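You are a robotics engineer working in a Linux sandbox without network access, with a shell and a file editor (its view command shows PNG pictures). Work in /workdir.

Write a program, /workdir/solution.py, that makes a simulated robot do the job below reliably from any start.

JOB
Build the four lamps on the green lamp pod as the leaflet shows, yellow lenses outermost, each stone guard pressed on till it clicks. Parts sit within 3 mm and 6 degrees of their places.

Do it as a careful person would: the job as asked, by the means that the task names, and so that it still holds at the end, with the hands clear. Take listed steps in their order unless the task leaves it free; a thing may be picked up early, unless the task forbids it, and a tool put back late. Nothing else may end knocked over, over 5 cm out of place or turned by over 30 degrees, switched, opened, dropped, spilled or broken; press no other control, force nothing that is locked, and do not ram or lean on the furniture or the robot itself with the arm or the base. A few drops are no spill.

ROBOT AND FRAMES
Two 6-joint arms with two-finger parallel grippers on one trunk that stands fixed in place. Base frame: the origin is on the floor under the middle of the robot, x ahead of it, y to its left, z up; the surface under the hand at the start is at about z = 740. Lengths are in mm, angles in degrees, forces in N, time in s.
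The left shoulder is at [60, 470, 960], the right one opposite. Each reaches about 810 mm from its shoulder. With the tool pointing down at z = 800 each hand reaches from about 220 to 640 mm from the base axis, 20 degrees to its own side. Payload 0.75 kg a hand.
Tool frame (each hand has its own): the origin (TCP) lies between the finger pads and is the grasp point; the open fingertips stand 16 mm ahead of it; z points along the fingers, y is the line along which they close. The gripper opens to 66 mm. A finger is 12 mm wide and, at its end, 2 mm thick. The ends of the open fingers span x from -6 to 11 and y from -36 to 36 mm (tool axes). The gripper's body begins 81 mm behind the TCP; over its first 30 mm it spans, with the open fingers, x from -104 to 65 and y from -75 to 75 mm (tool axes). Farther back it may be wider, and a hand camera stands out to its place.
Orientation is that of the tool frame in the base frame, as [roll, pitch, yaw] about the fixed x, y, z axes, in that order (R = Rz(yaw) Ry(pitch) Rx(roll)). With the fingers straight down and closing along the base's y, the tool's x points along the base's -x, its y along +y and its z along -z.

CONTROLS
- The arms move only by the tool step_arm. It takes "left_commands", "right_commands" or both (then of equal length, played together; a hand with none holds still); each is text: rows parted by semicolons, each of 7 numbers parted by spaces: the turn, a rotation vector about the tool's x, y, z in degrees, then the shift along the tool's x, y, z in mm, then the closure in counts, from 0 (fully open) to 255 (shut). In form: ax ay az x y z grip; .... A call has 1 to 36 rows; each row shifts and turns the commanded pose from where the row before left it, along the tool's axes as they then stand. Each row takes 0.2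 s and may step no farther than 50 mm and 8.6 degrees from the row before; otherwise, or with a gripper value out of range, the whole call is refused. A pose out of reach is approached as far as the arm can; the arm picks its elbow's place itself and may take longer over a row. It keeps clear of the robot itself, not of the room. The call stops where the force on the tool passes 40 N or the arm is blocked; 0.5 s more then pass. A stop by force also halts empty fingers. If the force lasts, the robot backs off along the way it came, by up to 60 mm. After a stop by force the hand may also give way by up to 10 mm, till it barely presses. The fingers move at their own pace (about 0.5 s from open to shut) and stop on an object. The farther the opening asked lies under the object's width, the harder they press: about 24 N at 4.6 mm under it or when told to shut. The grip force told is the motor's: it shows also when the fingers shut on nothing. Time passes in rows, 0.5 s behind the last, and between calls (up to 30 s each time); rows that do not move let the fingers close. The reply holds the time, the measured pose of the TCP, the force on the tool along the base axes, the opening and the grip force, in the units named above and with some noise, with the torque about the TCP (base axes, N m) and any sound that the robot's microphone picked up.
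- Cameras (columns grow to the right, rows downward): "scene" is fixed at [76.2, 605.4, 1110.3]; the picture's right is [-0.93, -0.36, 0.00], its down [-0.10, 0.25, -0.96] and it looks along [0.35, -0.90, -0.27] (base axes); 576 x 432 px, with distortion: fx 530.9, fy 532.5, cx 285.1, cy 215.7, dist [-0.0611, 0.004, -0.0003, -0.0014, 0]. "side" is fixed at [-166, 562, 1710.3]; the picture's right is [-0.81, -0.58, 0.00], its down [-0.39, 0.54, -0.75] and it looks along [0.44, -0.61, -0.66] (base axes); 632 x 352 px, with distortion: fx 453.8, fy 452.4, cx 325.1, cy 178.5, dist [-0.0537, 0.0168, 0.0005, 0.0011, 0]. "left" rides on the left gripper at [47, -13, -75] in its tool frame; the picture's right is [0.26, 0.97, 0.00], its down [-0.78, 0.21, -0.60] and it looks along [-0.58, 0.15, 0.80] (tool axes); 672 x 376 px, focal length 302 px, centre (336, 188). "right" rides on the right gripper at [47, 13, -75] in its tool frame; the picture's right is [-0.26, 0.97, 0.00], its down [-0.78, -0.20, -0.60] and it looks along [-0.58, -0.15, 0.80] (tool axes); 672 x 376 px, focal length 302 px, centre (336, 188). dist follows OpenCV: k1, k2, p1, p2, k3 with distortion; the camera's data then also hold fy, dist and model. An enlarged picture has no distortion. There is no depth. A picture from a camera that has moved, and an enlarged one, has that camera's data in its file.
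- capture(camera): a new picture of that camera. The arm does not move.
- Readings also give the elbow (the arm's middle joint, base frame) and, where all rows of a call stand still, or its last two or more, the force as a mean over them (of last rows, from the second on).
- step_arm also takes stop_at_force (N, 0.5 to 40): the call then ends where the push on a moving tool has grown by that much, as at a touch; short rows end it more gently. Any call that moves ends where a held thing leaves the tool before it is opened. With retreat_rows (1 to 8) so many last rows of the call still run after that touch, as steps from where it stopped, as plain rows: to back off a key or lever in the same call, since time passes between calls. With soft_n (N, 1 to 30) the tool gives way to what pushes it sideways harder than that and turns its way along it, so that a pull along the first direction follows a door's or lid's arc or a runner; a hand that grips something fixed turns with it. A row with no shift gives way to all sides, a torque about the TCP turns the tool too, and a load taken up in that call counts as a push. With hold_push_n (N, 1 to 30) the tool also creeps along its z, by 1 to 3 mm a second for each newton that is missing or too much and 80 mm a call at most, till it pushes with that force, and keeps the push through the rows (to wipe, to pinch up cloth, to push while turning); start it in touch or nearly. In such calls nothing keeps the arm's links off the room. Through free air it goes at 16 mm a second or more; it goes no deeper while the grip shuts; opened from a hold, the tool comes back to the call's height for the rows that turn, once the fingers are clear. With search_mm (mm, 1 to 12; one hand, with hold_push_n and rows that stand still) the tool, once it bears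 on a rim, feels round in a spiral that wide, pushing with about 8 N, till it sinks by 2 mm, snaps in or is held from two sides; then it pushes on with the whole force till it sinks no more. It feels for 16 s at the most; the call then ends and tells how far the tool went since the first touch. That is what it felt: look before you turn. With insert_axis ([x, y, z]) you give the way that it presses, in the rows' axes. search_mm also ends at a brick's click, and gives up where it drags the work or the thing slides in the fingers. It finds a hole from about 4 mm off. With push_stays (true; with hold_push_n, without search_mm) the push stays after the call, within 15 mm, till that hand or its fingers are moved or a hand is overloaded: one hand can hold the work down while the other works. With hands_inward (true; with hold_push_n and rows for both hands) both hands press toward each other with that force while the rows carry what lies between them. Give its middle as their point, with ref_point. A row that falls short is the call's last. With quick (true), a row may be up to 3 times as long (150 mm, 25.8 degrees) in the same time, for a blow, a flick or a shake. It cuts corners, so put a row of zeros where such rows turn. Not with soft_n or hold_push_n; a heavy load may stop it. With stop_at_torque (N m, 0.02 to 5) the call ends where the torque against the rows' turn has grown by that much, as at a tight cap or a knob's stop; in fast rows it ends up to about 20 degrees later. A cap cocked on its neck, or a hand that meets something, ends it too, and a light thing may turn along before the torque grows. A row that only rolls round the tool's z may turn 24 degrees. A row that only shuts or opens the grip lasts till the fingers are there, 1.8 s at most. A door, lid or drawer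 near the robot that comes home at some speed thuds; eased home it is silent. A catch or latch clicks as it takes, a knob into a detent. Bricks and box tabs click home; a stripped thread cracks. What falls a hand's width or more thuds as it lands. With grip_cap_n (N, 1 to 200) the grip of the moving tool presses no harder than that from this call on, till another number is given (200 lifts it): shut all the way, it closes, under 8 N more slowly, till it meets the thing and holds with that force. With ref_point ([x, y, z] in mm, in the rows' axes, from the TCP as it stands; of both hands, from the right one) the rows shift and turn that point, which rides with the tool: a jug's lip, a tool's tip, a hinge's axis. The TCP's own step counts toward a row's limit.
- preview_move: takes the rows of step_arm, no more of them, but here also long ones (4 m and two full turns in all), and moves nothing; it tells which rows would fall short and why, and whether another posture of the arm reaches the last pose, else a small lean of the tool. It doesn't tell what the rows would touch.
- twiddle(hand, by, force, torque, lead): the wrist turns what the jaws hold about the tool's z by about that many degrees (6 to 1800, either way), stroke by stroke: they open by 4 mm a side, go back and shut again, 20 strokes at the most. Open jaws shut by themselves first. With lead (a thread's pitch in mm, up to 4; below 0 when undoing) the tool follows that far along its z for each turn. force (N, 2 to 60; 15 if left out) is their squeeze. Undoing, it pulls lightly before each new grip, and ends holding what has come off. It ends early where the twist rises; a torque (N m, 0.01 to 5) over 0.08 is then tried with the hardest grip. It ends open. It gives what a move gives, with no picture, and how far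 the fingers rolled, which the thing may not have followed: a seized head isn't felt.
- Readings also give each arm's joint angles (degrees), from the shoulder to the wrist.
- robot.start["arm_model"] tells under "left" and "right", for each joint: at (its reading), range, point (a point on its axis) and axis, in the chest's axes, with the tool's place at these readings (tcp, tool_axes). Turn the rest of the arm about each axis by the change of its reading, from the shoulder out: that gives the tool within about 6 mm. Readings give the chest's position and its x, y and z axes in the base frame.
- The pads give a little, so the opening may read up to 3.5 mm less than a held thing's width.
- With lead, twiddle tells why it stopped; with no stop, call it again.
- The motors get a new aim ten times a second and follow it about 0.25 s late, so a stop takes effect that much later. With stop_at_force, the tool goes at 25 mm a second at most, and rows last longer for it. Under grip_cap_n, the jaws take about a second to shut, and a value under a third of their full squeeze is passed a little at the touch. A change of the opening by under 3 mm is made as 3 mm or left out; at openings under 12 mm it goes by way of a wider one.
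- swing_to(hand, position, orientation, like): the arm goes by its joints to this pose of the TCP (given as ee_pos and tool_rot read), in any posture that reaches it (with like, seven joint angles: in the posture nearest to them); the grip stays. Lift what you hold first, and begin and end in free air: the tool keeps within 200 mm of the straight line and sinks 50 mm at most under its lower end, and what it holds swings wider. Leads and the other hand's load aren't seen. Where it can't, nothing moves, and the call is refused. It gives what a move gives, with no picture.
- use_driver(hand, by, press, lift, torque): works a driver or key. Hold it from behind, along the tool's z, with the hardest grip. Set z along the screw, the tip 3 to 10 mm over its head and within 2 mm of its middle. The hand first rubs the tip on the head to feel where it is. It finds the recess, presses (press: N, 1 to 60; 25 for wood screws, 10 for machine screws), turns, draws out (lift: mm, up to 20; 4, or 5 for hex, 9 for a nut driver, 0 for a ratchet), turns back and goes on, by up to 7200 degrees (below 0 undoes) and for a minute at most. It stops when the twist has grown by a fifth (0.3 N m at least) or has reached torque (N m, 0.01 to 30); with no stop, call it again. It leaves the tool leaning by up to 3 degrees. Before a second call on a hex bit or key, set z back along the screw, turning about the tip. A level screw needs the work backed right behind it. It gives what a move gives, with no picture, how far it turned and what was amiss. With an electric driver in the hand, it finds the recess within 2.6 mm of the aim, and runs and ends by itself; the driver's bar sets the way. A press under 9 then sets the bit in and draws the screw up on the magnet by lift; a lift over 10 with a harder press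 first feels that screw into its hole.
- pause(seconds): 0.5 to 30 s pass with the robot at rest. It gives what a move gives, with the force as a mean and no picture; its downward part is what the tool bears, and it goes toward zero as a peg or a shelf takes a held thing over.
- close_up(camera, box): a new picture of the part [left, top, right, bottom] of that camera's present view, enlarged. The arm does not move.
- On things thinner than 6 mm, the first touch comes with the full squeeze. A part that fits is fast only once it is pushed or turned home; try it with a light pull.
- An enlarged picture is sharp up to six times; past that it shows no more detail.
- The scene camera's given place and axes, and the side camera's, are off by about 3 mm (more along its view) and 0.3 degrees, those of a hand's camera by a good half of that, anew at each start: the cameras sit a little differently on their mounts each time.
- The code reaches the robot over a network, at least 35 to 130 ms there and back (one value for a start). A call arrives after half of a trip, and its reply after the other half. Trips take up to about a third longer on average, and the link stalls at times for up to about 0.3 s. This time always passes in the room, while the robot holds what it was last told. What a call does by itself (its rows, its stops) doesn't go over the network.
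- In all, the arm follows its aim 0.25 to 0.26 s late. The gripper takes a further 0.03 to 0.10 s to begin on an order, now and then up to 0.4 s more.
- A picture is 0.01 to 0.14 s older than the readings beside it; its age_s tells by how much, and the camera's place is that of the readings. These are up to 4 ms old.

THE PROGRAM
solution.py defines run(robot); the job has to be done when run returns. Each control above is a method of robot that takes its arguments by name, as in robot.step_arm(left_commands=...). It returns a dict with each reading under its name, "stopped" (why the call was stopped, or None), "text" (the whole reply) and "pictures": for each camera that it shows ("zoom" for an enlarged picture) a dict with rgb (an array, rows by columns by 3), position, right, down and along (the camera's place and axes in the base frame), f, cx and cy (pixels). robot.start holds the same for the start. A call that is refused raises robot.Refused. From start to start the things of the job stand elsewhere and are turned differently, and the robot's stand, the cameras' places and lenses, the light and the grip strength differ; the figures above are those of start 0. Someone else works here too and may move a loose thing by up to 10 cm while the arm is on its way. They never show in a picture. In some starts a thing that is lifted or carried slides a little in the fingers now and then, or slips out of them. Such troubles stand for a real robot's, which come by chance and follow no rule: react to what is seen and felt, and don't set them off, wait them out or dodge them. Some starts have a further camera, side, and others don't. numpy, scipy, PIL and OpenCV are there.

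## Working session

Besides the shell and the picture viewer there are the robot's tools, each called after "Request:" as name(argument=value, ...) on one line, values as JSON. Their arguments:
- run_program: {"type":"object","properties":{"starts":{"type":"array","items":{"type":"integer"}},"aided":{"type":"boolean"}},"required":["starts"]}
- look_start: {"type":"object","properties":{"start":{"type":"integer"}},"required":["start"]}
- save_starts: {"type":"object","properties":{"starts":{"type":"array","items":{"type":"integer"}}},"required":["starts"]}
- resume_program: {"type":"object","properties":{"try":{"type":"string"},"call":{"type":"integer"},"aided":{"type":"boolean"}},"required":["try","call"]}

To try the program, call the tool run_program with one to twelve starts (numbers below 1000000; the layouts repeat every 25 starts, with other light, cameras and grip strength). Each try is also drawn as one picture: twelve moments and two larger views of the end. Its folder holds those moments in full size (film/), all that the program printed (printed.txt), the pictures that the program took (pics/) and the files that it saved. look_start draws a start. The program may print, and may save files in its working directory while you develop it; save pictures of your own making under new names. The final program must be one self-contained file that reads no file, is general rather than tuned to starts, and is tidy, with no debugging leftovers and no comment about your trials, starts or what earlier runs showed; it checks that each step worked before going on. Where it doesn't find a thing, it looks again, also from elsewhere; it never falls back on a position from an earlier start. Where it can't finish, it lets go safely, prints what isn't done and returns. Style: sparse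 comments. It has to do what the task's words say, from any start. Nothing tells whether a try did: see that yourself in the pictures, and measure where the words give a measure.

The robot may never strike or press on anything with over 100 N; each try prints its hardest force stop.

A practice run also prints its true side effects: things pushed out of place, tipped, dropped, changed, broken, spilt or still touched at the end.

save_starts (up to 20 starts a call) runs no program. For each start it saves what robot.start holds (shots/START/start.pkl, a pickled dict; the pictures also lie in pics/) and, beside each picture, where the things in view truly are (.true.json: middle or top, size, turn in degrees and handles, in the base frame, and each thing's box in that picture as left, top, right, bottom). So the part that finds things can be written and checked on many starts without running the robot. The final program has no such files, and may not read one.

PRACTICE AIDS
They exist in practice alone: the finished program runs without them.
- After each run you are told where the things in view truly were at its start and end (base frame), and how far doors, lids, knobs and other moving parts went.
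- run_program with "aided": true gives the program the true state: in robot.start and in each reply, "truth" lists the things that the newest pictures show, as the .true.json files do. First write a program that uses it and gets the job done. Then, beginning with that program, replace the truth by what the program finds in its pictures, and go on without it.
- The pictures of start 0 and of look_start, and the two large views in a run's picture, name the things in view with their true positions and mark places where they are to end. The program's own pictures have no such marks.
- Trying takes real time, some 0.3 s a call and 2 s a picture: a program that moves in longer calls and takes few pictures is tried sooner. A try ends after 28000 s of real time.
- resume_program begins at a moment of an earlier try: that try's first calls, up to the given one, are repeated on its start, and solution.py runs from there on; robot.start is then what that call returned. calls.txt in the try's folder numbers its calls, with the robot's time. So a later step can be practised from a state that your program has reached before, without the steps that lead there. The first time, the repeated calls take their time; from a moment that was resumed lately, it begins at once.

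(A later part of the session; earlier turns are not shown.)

View /workdir/tmp/a.png

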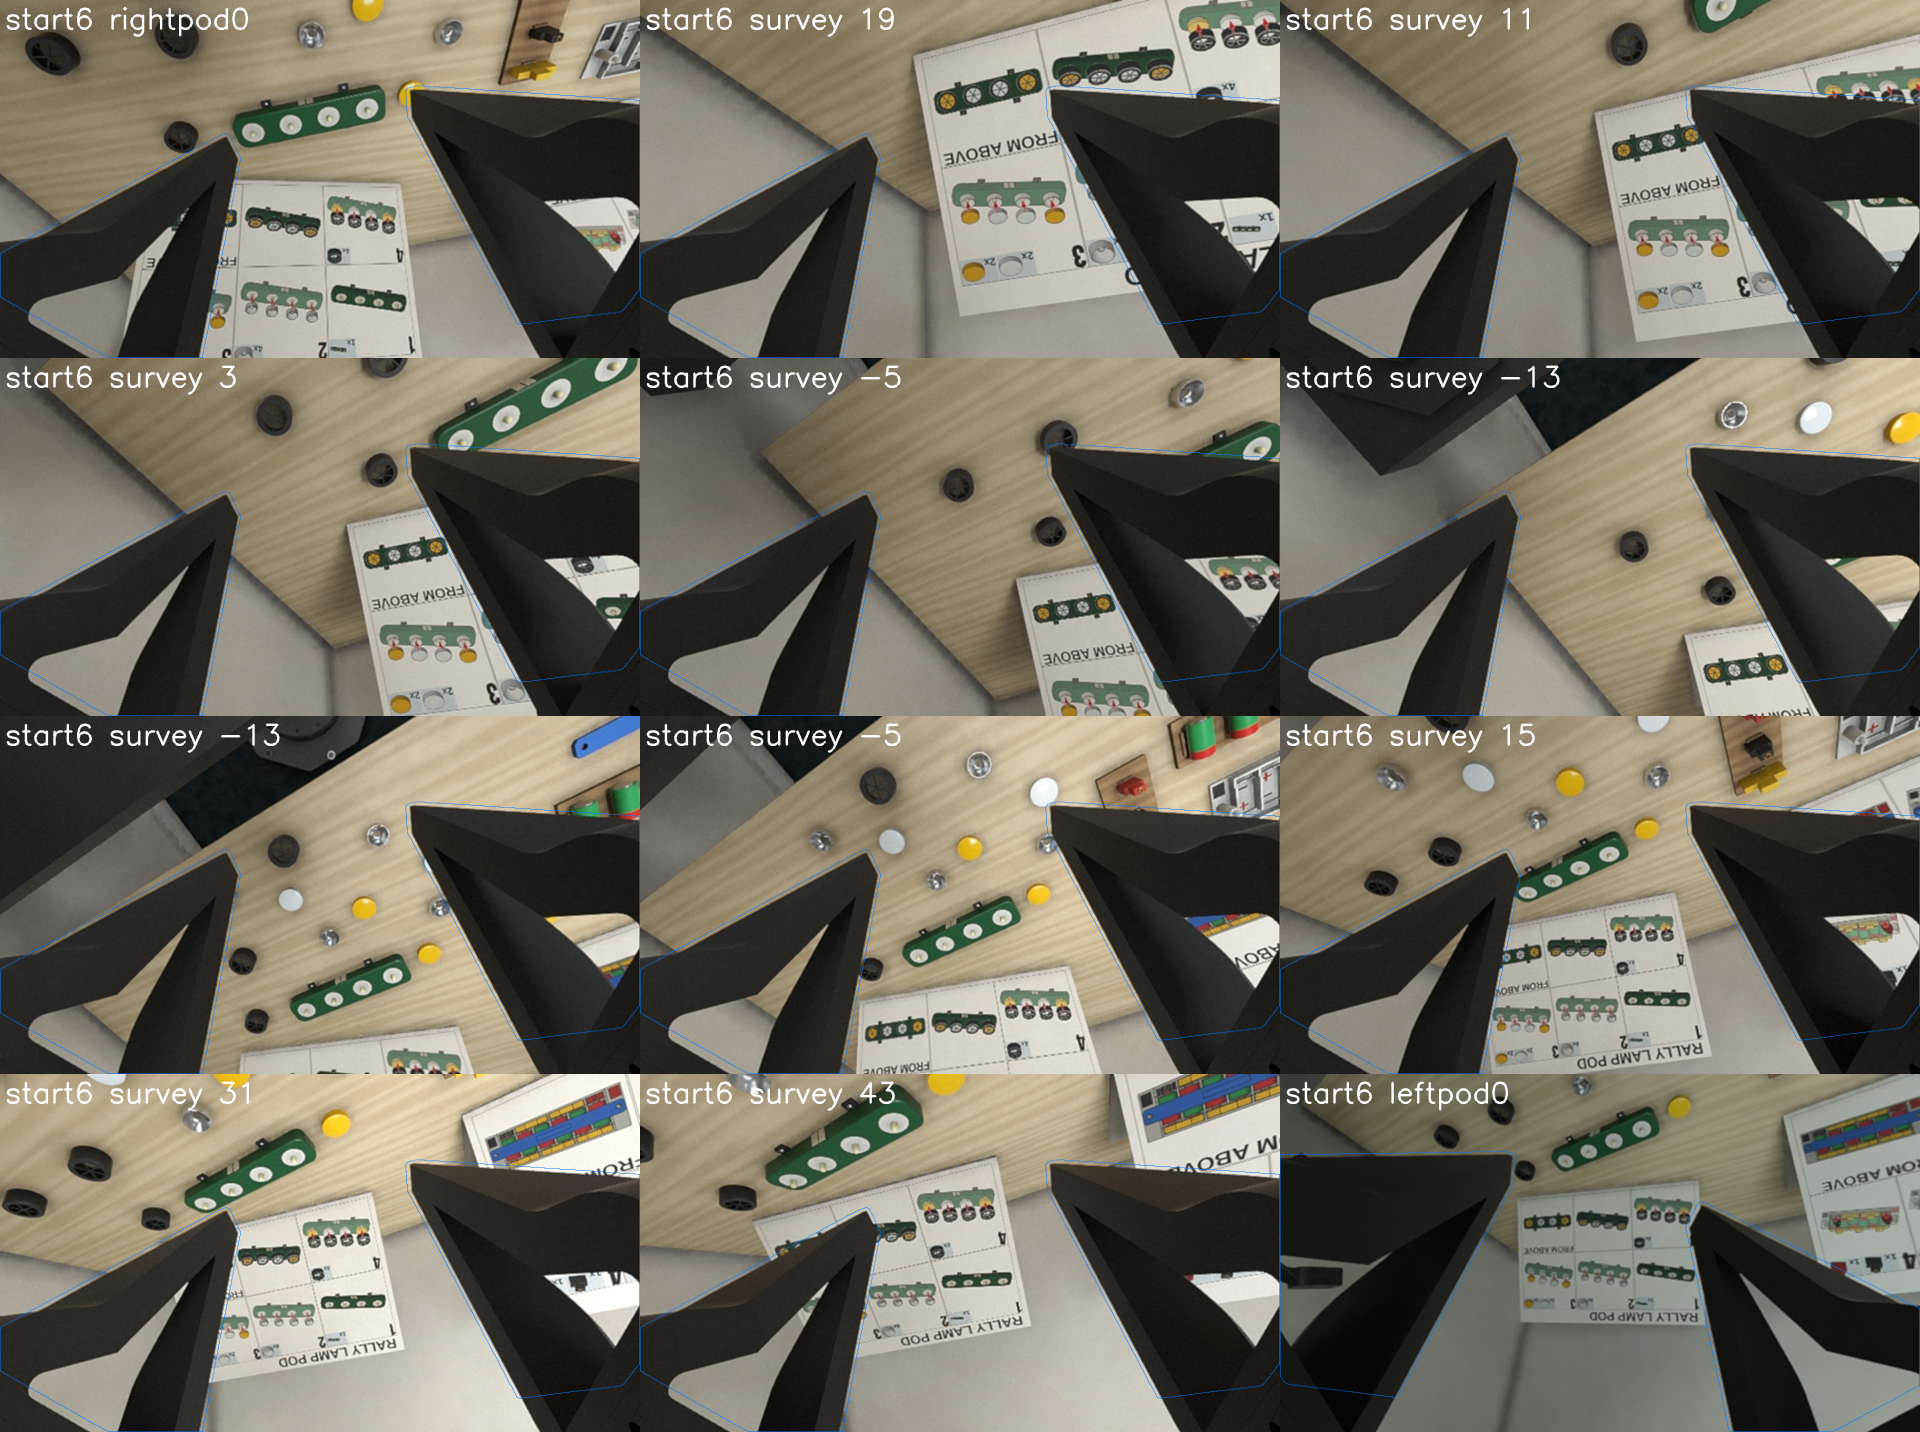

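```bash
cd /workdir && cat dev/a_geo.py && cat dev/b_vis.py
```

```text
import cv2
import numpy as np
from scipy.optimize import least_squares
from scipy.spatial.transform import Rotation

UP = np.array([0., 0., 1.])
TABLE = 740.
POD_TOP = TABLE + 20
POD_LENGTH = 218.
SOCKETS = np.array([-81., -27., 27., 81.])
JOINTS = [0, 1, 3, 4, 5, 6]
norm = np.linalg.norm


def rot(v):
    return cv2.Rodrigues(np.radians(np.asarray(v, float)))[0]


def rotvec(R):
    return Rotation.from_matrix(R).as_rotvec(degrees=True)


def frame(p=(0, 0, 0), R=np.eye(3)):
    T = np.eye(4)
    T[:3, :3], T[:3, 3] = R, p
    return T


def twist(d):
    return frame(d[:3], rot(d[3:]))


def untwist(T):
    return np.r_[T[:3, 3], rotvec(T[:3, :3])]


def inv(T):
    return frame(-T[:3, 3] @ T[:3, :3], T[:3, :3].T)


def apply(T, X):
    return np.asarray(X) @ T[:3, :3].T + T[:3, 3]


def moved(T, d):
    return frame(T[:3, 3] + d, T[:3, :3])


def attitude(azimuth, lean):
    """Fingers down, their tips leaning out toward the azimuth."""
    return rot([0, 0, azimuth]) @ rot([0, 180 - lean, 0])


def tilt(T):
    return np.degrees(np.arccos(np.clip(T[2, 2], -1, 1)))


def ring(r, h, n=48):
    a = np.linspace(0, 2 * np.pi, n, endpoint=False)
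    return np.c_[r * np.cos(a), r * np.sin(a), np.full(n, float(h))]


class Chain:
    def __init__(self, model, chest):
        self.at = np.array(model['at'])[JOINTS]
        self.range = np.array(model['range'])[JOINTS]
        self.points = np.array(model['point'])[JOINTS] + chest
        axes = np.array(model['axis'])[JOINTS]
        self.axes = axes / norm(axes, axis=1)[:, None]
        self.tool = frame(np.array(model['tcp']) + chest, Rotation.from_matrix(np.array(model['tool_axes']).T).as_matrix())

    def links(self, q):
        T, axes, points = np.eye(4), [], []
        for a, p, d in zip(self.axes, self.points, q - self.at):
            axes.append(T[:3, :3] @ a)
            points.append(apply(T, p))
            R = rot(a * d)
            T = T @ frame(p - R @ p, R)
        return T @ self.tool, np.array(axes), np.array(points)

    def fk(self, q):
        return self.links(q)[0]

    def ik(self, goal, q):
        q = np.array(q, float)
        for _ in range(40):
            T, axes, points = self.links(q)
            jac = np.vstack([np.radians(np.cross(axes, T[:3, 3] - points)).T, axes.T])
            error = np.r_[goal[:3, 3] - T[:3, 3], rotvec(goal[:3, :3] @ T[:3, :3].T)]
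            step = np.linalg.solve(jac.T @ jac + 1e-4 * np.eye(6), jac.T @ error)
            size = abs(step).max()
            q += step * min(1, 20 / max(size, 1e-9))
            if size < 1e-3:
                break
        return q


# Colour weights whose sum falls across an edge from inside to outside; ANY takes either sense.
GAMMA = 2.2
ANY = (0, 0, 0)
DARK = (-.4, -.4, -.4)
LIGHT = (.4, .4, .4)
RED = (1, 0, 0)
BLUE = (0, 0, 1)
AMBER = (.6, .2, -1)


class Shape:
    """A body of revolution: its convex profile and further circles that show as edges."""

    def __init__(self, profile, contrast, circles, clear_up_to=99):
        self.contrast, self.circles, self.clear_up_to = contrast, circles, clear_up_to
        self.radius = max(r for r, h in profile)
        self.height = max(h for r, h in profile)
        self.cloud = np.vstack([ring(r, h, 64) for r, h in profile])

    def outline(self, T):
        cam = apply(T, self.cloud)
        flat = (cam[:, :2] / cam[:, 2:] * 1000).astype(np.float32)
        hull = cv2.convexHull(flat, returnPoints=False).ravel()
        hull = np.r_[hull, hull[0]]
        length = np.r_[0, np.cumsum(norm(np.diff(flat[hull], axis=0), axis=1))]
        at = np.linspace(0, length[-1], 72, endpoint=False)
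        X = np.column_stack([np.interp(at, length, self.cloud[hull, i]) for i in range(3)])
        clear = X[:, 2] < self.clear_up_to
        parts = [(X[clear], (np.roll(X, -1, 0) - np.roll(X, 1, 0))[clear], self.contrast)]
        eye = inv(T)[:3, 3]
        for r, h, near_only, contrast in self.circles:
            X = ring(r, h)
            if near_only:
                X = X[X[:, :2] @ eye[:2] > r * r + .25 * r * norm(eye[:2])]
            parts.append((X, np.cross(X, UP) * np.sign(eye[2] - h), contrast))
        return parts


class Flat:
    """Fixed edges, each as points, directions and contrast."""

    def __init__(self, parts):
        self.parts = parts

    def outline(self, T):
        return self.parts


def discs(offsets):
    X = ring(15, 0)
    return Flat([(X + [0, y, 0], np.cross(X, UP), RED) for y in offsets])


def finger_edges(width, side):
    """The tip's corners and the directions of the two edges that run back from them."""
    y = side * width / 2
    return (np.array([8.35, y + side * 2.6, 15.7]), np.array([.207, side * .414, -1]),
            np.array([8.35, y, 15.7]), np.array([-1.3, y, 15.8]), np.array([-.356, side * .097, -1]))


def finger_outline(width):
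    parts = []
    for side in (-1, 1):
        outer, along_outer, near, far, along_far = finger_edges(width, side)
        for start, span, n, sense in ((outer, along_outer * 30, 24, 1), (far, along_far * 45, 24, -1), (near, far - near, 8, -1)):
            k = np.linspace(.15, .85, n)[:, None]
            parts.append((start + k * span, np.tile(span * sense * side, (n, 1)), DARK))
    return Flat(parts)


def finger_cloud(width, side, length=62):
    outer, along_outer, near, far, along_far = finger_edges(width, side)
    inner = np.array([.207, side * .097, -1])
    back = np.array([-.356, side * .414, -1])
    return np.array([outer, near, far, outer + length * along_outer, near + length * inner,
                     far + length * along_far, far + length * back])


POD = discs(SOCKETS)
SOCKET = discs([0])
LENS = [(17.45, 0)] + [(r, 12 - 3 * (r / 17.45) ** 2) for r in (17.45, 15, 12, 8, 2)]
SHAPES = {
    'reflector': Shape([(14.5, 0), (14.95, .5), (14.95, 12.3), (14.3, 13)], ANY, [(14.3, 13, False, BLUE), (13.8, 13, False, DARK)], 11.5),
    'yellow': Shape(LENS, AMBER, [(17.45, 9, True, ANY)]),
    'white': Shape(LENS, ANY, [(17.45, 9, True, BLUE)]),
    'guard': Shape([(20.4, 0), (20.85, .5), (20.85, 20.5), (20.4, 21)], DARK, [(15, 21, False, ANY)]),
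}


class Fit:
    def __init__(self, view, local, cover, seen, cov, edges):
        self.local, self.cover, self.seen, self.cov, self.edges = local, cover, seen, cov, edges
        self.world = view.pose @ local
        self.p = self.world[:3, 3]


class View:
    """One picture of a hand camera, with the camera's pose and what the fingers hide."""

    def __init__(self, picture, pose, mount, width, q):
        self.pose, self.mount, self.width, self.q = pose, mount, width, q
        self.f = picture['f']
        self.centre = np.array([picture['cx'], picture['cy']]) - .5
        self.raw = picture['rgb']
        self.light = cv2.GaussianBlur((self.raw.astype(np.float32) / 255) ** GAMMA, (0, 0), .8)
        self.rgb = 255 * self.light ** (1 / GAMMA)
        self.size = np.array(self.raw.shape[1::-1])
        self.noise = 1.5 + 2 * np.median(norm(self.rgb[2:] - self.rgb[:-2], axis=2))
        self.hidden = np.zeros(self.raw.shape[:2], np.uint8)

    def hide(self, cloud, margin):
        hull = cv2.convexHull(np.clip(self.project(cloud), -5000, 5000).astype(np.int32))
        cv2.fillConvexPoly(self.hidden, hull, 1)
        cv2.polylines(self.hidden, [hull], True, 1, 2 * margin)

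    def hide_fingers(self, margin=3):
        for side in (-1, 1):
            self.hide(apply(inv(self.mount), finger_cloud(self.width, side)), margin)

    def project(self, cam):
        return cam[..., :2] / np.maximum(cam[..., 2:], 1) * self.f + self.centre

    def pixel(self, X):
        return self.project(apply(inv(self.pose), X))

    def ground(self, uv, z):
        uv = np.asarray(uv, float)
        rays = np.concatenate([(uv - self.centre) / self.f, np.ones_like(uv[..., :1])], -1) @ self.pose[:3, :3].T
        return self.pose[:3, 3] + rays * (z - self.pose[2, 3]) / np.minimum(rays[..., 2:], -.05)

    def visible(self, uv):
        inside = ((uv > 3) & (uv < self.size - 4)).all(-1)
        at = np.clip(uv, 0, self.size - 1).astype(int)
        return inside & (self.hidden[at[..., 1], at[..., 0]] == 0)

    def sample(self, uv, linear=False):
        uv = uv.astype(np.float32)
        return cv2.remap(self.light if linear else self.rgb, uv[..., 0], uv[..., 1], cv2.INTER_LINEAR, borderMode=cv2.BORDER_REPLICATE)

    def sharpen(self, uv, normal):
        """Edge points moved to where the light, which blurs linearly, changes most."""
        s = np.arange(-2, 2.1, .5)
        for _ in range(2):
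            line = uv[:, None] + s[:, None] * normal[:, None]
            drop = self.sample(line - .5 * normal[:, None], True) - self.sample(line + .5 * normal[:, None], True)
            drop = (drop * drop[:, 3:6].sum(1, keepdims=True)).sum(2)
            w = np.maximum(drop - .4 * drop.max(1, keepdims=True), 1e-12)
            uv = uv + normal * np.clip(w @ s / w.sum(1), -.6, .6)[:, None]
        return uv

    def strength(self, uv, normal, contrast, reach=1.):
        drop = self.sample(uv - reach * normal) - self.sample(uv + reach * normal)
        return np.where(contrast.any(-1), (drop * contrast).sum(-1), .7 * norm(drop, axis=-1))

    def outline(self, model, T):
        parts = model.outline(T)
        X = np.vstack([p[0] for p in parts])
        along = np.vstack([p[1] for p in parts])
        contrast = np.vstack([np.tile(p[2], (len(p[0]), 1)) for p in parts]).astype(np.float32)
        uv = self.project(apply(T, X))
        d = self.project(apply(T, X + .01 * along)) - uv
        return X, uv, np.c_[d[:, 1], -d[:, 0]] / (norm(d, axis=1)[:, None] + 1e-9), contrast

    def search(self, model, T, steps):
        """The best supported of the poses T @ step."""
        X, _, normal, contrast = self.outline(model, T)
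        poses, scores = T @ steps, []
        for batch in np.array_split(poses, 1 + len(poses) // 4000):
            uv = self.project(X @ batch[:, :3, :3].transpose(0, 2, 1) + batch[:, None, :3, 3])
            edge = np.maximum(self.strength(uv, normal, contrast, 2.), 0)
            scores.append(np.where(self.visible(uv), edge / (edge + 3 * self.noise), .3).mean(1))
        return poses[np.concatenate(scores).argmax()]

    def fit(self, model, prior, sigma, start=None, ranges=(6, 4, 2.5, 2)):
        """Pull the model's outline onto the edges. Poses are in the camera's frame; sigma is in the body's."""
        T = prior if start is None else start
        weight = np.diag(np.asarray(sigma, float) ** -2)
        for reach in ranges:
            X, uv, normal, contrast = self.outline(model, T)
            shown = self.visible(uv)
            s = np.arange(-reach - 1.5, reach + 1.6, .5)
            line = uv[:, None] + s[:, None] * normal[:, None]
            edge = self.strength(line, normal[:, None], contrast[:, None]) * self.visible(line)
            peak = (edge[:, 1:-1] >= edge[:, :-2]) & (edge[:, 1:-1] > edge[:, 2:]) & (edge[:, :-2] * edge[:, 2:] > 0)
            merit = np.sqrt(np.maximum(edge[:, 1:-1], 0)) * peak * np.exp(-.5 * (s[1:-1] / reach) ** 2)
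            i, rows = merit.argmax(1) + 1, np.arange(len(X))
            b = edge[rows, i]
            found = shown & (merit.max(1) > 0) & (b > self.noise)
            target = self.sharpen(line[rows, i], normal)
            X, normal, target, trust = X[found], normal[found], target[found], (b / (b + 2 * self.noise))[found]

            def gaps(pose):
                return ((self.project(apply(pose, X)) - target) * normal).sum(1)

            for scale in (reach, reach / 2, reach / 4):
                gap = gaps(T)
                jac = np.column_stack([(gaps(T @ twist(d)) - gap) / .01 for d in .01 * np.eye(6)])
                w = trust / (1 + (gap / scale) ** 2) ** 2
                cov = np.linalg.inv(jac.T * w @ jac + weight)
                T = T @ twist(-cov @ (jac.T * w @ gap + weight @ untwist(inv(prior) @ T)))
        good = abs(gaps(T)) < 1
        return Fit(self, T, good.sum() / max(shown.sum(), 1), shown.mean(), cov, (uv[shown], target[good]))


def grid(*spans):
    """Poses over all combinations of (half range, step) along and about the axes."""
    axes = [np.arange(-round(r / s), round(r / s) + 1) * s for r, s in spans] + [[0]] * (6 - len(spans))
    d = np.stack(np.meshgrid(*axes), -1).reshape(-1, 6)
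    steps = np.tile(np.eye(4), (len(d), 1, 1))
    steps[:, :3, :3] = Rotation.from_rotvec(d[:, 3:], degrees=True).as_matrix()
    steps[:, :3, 3] = d[:, :3]
    return steps


def find_pod(view):
    """The rough pose of the nearest green bar of the pod's size on the table, or None."""
    r, g, b = view.rgb.transpose(2, 0, 1)
    green = ((g > 1.25 * r + 3) & (g > 1.05 * b)).astype(np.uint8)
    green = cv2.morphologyEx(green, cv2.MORPH_CLOSE, np.ones((3, 3)))
    found = []
    for contour in cv2.findContours(green, cv2.RETR_EXTERNAL, cv2.CHAIN_APPROX_NONE)[0]:
        centre, sides, turn = cv2.minAreaRect(view.ground(contour[:, 0], TABLE + 11)[:, :2].astype(np.float32))
        scale = max(sides) / POD_LENGTH
        if .85 < scale < 1.25 and 42 < min(sides) / scale < 90 and view.visible(contour[:, 0]).mean() > .96:
            turn = (turn + 90 * (sides[0] > sides[1]) + 90) % 180 - 90
            eye = view.pose[:3, 3]
            found.append(frame(eye + (np.r_[centre, TABLE + 11] - eye) / scale + 9 * UP, rot([0, 0, turn])))
    return min(found, key=lambda T: T[0, 3], default=None)
```

```bash
cd /workdir && cat dev/c_arm.py && cat dev/dbg.py
```

```text
class Arm:
    """Moves one arm in a frame that is calibrated on what its camera sees."""

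    STIFFNESS = np.array([43, 245, 227, 78, 37, 10.4])
    MIDDLE = np.array([0, 30, 75, 0, 65, 0.])
    # Joint offsets, joint gains, shift of the whole arm, shift and turn of the hand.
    SIGMA = np.r_[[3.] * 6, [.01] * 6, 1, 1, 4, 1, 1, 1, .2, .2, .2]

    def __init__(self, robot, side):
        self.robot, self.side = robot, side
        self.sign = 1 if side == 'right' else -1
        self.chain = Chain(robot.start['arm_model'][side], np.array(robot.start['chest position']))
        self.shoulder = self.chain.points[1]
        self.read(robot.start)
        self.command, self.grip = self.reading.copy(), 0
        self.stated_mount = inv(self.reading) @ self.camera_of(robot.start['pictures'][side])
        self.mount = frame([47.1, 12.5 * self.sign, -75.5], Rotation.from_euler('xyz', [-36.6, 0, 90 + 14.85 * self.sign], degrees=True).as_matrix())
        self.model = np.zeros(21)
        self.pod_sights, self.part_sights = [], []
        self.lag = np.array([.3, 0, -.5, 0, 0, 0])

    @staticmethod
    def camera_of(picture):
        R = Rotation.from_matrix(np.array([picture['right'], picture['down'], picture['along']]).T).as_matrix()
        return frame(picture['position'], R)

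    def read(self, reply):
        key = self.side + '_'
        self.reply = reply
        self.reading = frame(reply[key + 'ee_pos'], Rotation.from_euler('xyz', reply[key + 'tool_rot'], degrees=True).as_matrix())
        self.q = self.chain.ik(self.reading, np.array(reply[key + 'joint angles'])[JOINTS])
        self.width, self.force = reply[key + 'width'], np.array(reply[key + 'force'])

    def true_pose(self, q, model=None):
        m = self.model if model is None else model
        return moved(self.chain.fk(q + m[:6] + m[6:12] * (q - self.MIDDLE)), m[12:15]) @ twist(m[15:21])

    @property
    def pose(self):
        return self.true_pose(self.q)

    def azimuth(self, p):
        return np.degrees(np.arctan2(p[1] - self.shoulder[1], p[0] - self.shoulder[0]))

    def joints_for(self, T):
        m, az = self.model, self.azimuth(T[:3, 3])
        yaw = np.degrees(np.arctan2(-T[0, 1], T[1, 1]))
        turn = (az - yaw + 180) % 360 - 180
        q = self.chain.ik(moved(T @ inv(twist(m[15:])), -m[12:15]), [self.sign * az, 25, 85, 0, 70, self.sign * turn])
        return (q - m[:6] + m[6:12] * self.MIDDLE) / (1 + m[6:12])

    def margin(self, T):
        """How many degrees the joints keep from their limits at this pose; negative if out of reach."""
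        q = self.joints_for(T)
        if norm(untwist(inv(T) @ self.true_pose(q))) > .5:
            return -99
        return min((q - self.chain.range[:, 0]).min(), (self.chain.range[:, 1] - q).min(), q[2] - 8, q[4] - 12)

    def aim_for(self, T):
        return self.chain.fk(self.joints_for(T) + self.lag)

    def send(self, commands, hold=0, step=40, **options):
        """Play commanded poses, in the frame of the readings."""
        rows = []
        for T in commands:
            d = untwist(inv(self.command) @ T)
            n = int(max(1, np.ceil(norm(d[:3]) / step), np.ceil(norm(d[3:]) / 8)))
            rows += [[*d[3:] / n, *d[:3] @ rot(d[3:] * i / n) / n] for i in range(n)]
            self.command = T
        rows += [[0] * 6] * hold
        for i in range(0, len(rows), 36):
            text = ';'.join(' '.join('%.4f' % v for v in row) + ' %d' % self.grip for row in rows[i:i + 36])
            self.read(self.robot.step_arm(**{self.side + '_commands': text}, **options))
            if self.reply['stopped']:
                self.command = self.reading
                break
        return self.reply

    def go(self, *poses, **options):
        return self.send([self.aim_for(T) for T in poses], **options)

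    def shift(self, d, **options):
        return self.send([moved(self.command, d)], **options)

    def open_to(self, width, hold=3):
        self.grip = int(np.clip(round(255 * (1 - width / 66)), 0, 255))
        return self.send([], hold=hold)

    def glide(self, command, beyond=()):
        """End on a command with every joint moving its usual way, so that friction leaves the same lag each time."""
        back = rot([0, 0, self.azimuth(command[:3, 3])]) @ [-8, -8, 8]
        path = [moved(self.command, 18 * UP)] if norm(self.command[:3, 3] - command[:3, 3]) < 25 else []
        path += [moved(command, 1.5 * back + 8 * UP)] + [moved(command, k * back) for k in (1.5, 1, .6, .35, .2, .1, .05, 0)]
        return self.send(path + [moved(command, d) for d in beyond], hold=2)

    def settle(self, T, point=(0, 0, 0), tolerance=1., tries=4):
        """Bring a point of the tool to where it lies at pose T."""
        command = self.aim_for(T)
        for i in range(tries):
            self.glide(command)
            error = apply(T, point) - apply(self.pose, point)
            self.lag += .5 * (self.chain.ik(command, self.q) - self.q - self.lag)
            self.trace.append(error)
            if norm(error[:2]) < tolerance and abs(error[2]) < 2 * tolerance:
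                break
            command = moved(command, error)
        return error

    trace = []

    def bearing(self, q, point, force):
        """The command with which the soft joints, held at q, exert this force at a point of the tool."""
        T, axes, points = self.chain.links(q)
        torque = np.cross(axes, (apply(T, point) - points) / 1000) @ force
        return self.chain.fk(q + self.lag + np.degrees(torque / self.STIFFNESS))

    def look(self, at=None, zoom=1.):
        """A picture, or an enlarged one round a point."""
        if at is None:
            picture = self.robot.capture(camera=self.side)['pictures'][self.side]
        else:
            cam = apply(inv(self.pose @ self.mount), at)
            full, half = np.array([672, 376]), np.array([336, 188]) / zoom
            centre = np.clip(cam[:2] / cam[2] * 301.5 + full / 2, half, full - half)
            box = [int(round(v)) for v in np.r_[centre - half, centre + half]]
            picture = self.robot.close_up(camera=self.side, box=box)['pictures']['zoom']
        self.q = self.chain.ik(self.camera_of(picture) @ inv(self.stated_mount), self.q)
        return View(picture, self.pose @ self.mount, self.mount, self.width, self.q)

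    def viewpoint(self, target, distance, azimuth, lean, above=22):
        """The tool's pose that shows the target in the free upper part of the picture."""
        R = attitude(azimuth, lean)
        ray = np.array([0, -np.sin(np.radians(above)), np.cos(np.radians(above))]) * distance
        return frame(target - R @ apply(self.mount, ray), R)

    def measure_mount(self, view):
        model, prior = finger_outline(view.width), inv(self.mount)
        start = view.search(model, prior, grid((5, .5), (5, .5), (6, 1.5)))
        return view.fit(model, prior, [2, 2, 2, .12, .12, .12], start)

    def calibrate(self, pod, free):
        """Fit the joints' errors, and the pod's place if free, to all sightings. Returns the pod's pose."""
        def place(x):
            return pod @ twist([x[21], x[22], 0, 0, 0, x[23]])

        def errors(x):
            out = [x[:21] / self.SIGMA, x[21:] / ([50, 50, 10] if free else [.5, .5, .2])]
            for q, local, root in self.pod_sights:
                out.append(root @ untwist(inv(self.true_pose(q, x[:21]) @ self.mount @ local) @ place(x)))
            for q, local in self.part_sights:
                T = self.true_pose(q, x[:21]) @ self.mount @ local
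                out.append([(T[2, 3] - TABLE) / 1., *np.degrees(T[:2, 2]) / 1.2])
            return np.concatenate(out)

        result = least_squares(errors, np.r_[self.model, 0, 0, 0], x_scale=np.r_[self.SIGMA, 3, 3, 1], loss='soft_l1', f_scale=2, max_nfev=25)
        self.model, self.result = result.x[:21], result
        return place(result.x) if free else pod

    def note_pod(self, view, fit):
        cov = fit.cov * .25 + np.diag([.3, .3, .3, .15, .15, .15]) ** 2
        self.pod_sights.append((view.q, fit.local, np.linalg.cholesky(np.linalg.inv(cov)).T))


import pickle
np.set_printoptions(precision=2, suppress=True, linewidth=220)
LOG = []
def keep(tag, view, **kw):
    LOG.append(dict(tag=tag, pic=dict(rgb=view.raw, f=view.f, cx=view.centre[0] + .5, cy=view.centre[1] + .5), pose=view.pose, mount=view.mount, width=view.width, q=view.q, **kw))
def draw(view, *fits):
    im = cv2.resize(view.raw[:, :, ::-1], None, fx=2, fy=2, interpolation=cv2.INTER_CUBIC)
    cs, _ = cv2.findContours(cv2.resize(view.hidden, None, fx=2, fy=2), cv2.RETR_LIST, cv2.CHAIN_APPROX_NONE); cv2.drawContours(im, cs, -1, (255, 120, 0), 1)
    for f in fits:
        if f is None: continue
        for p in f.edges[0]: cv2.circle(im, (int(p[0] * 2 + 1), int(p[1] * 2 + 1)), 2, (0, 0, 255), -1)
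        for p in f.edges[1]: cv2.circle(im, (int(p[0] * 2 + 1), int(p[1] * 2 + 1)), 2, (0, 255, 0), -1)
    return im
def dump():
    pickle.dump(LOG, open('log.pkl', 'wb'))
def extra(r):
    return {k: v for k, v in r.items() if not (k.startswith(('left_', 'right_', 'chest', 'right joints', 'left joints')) or k in ('text', 'truth', 'pictures', 'time', 'stops so far')) and v is not None}
```

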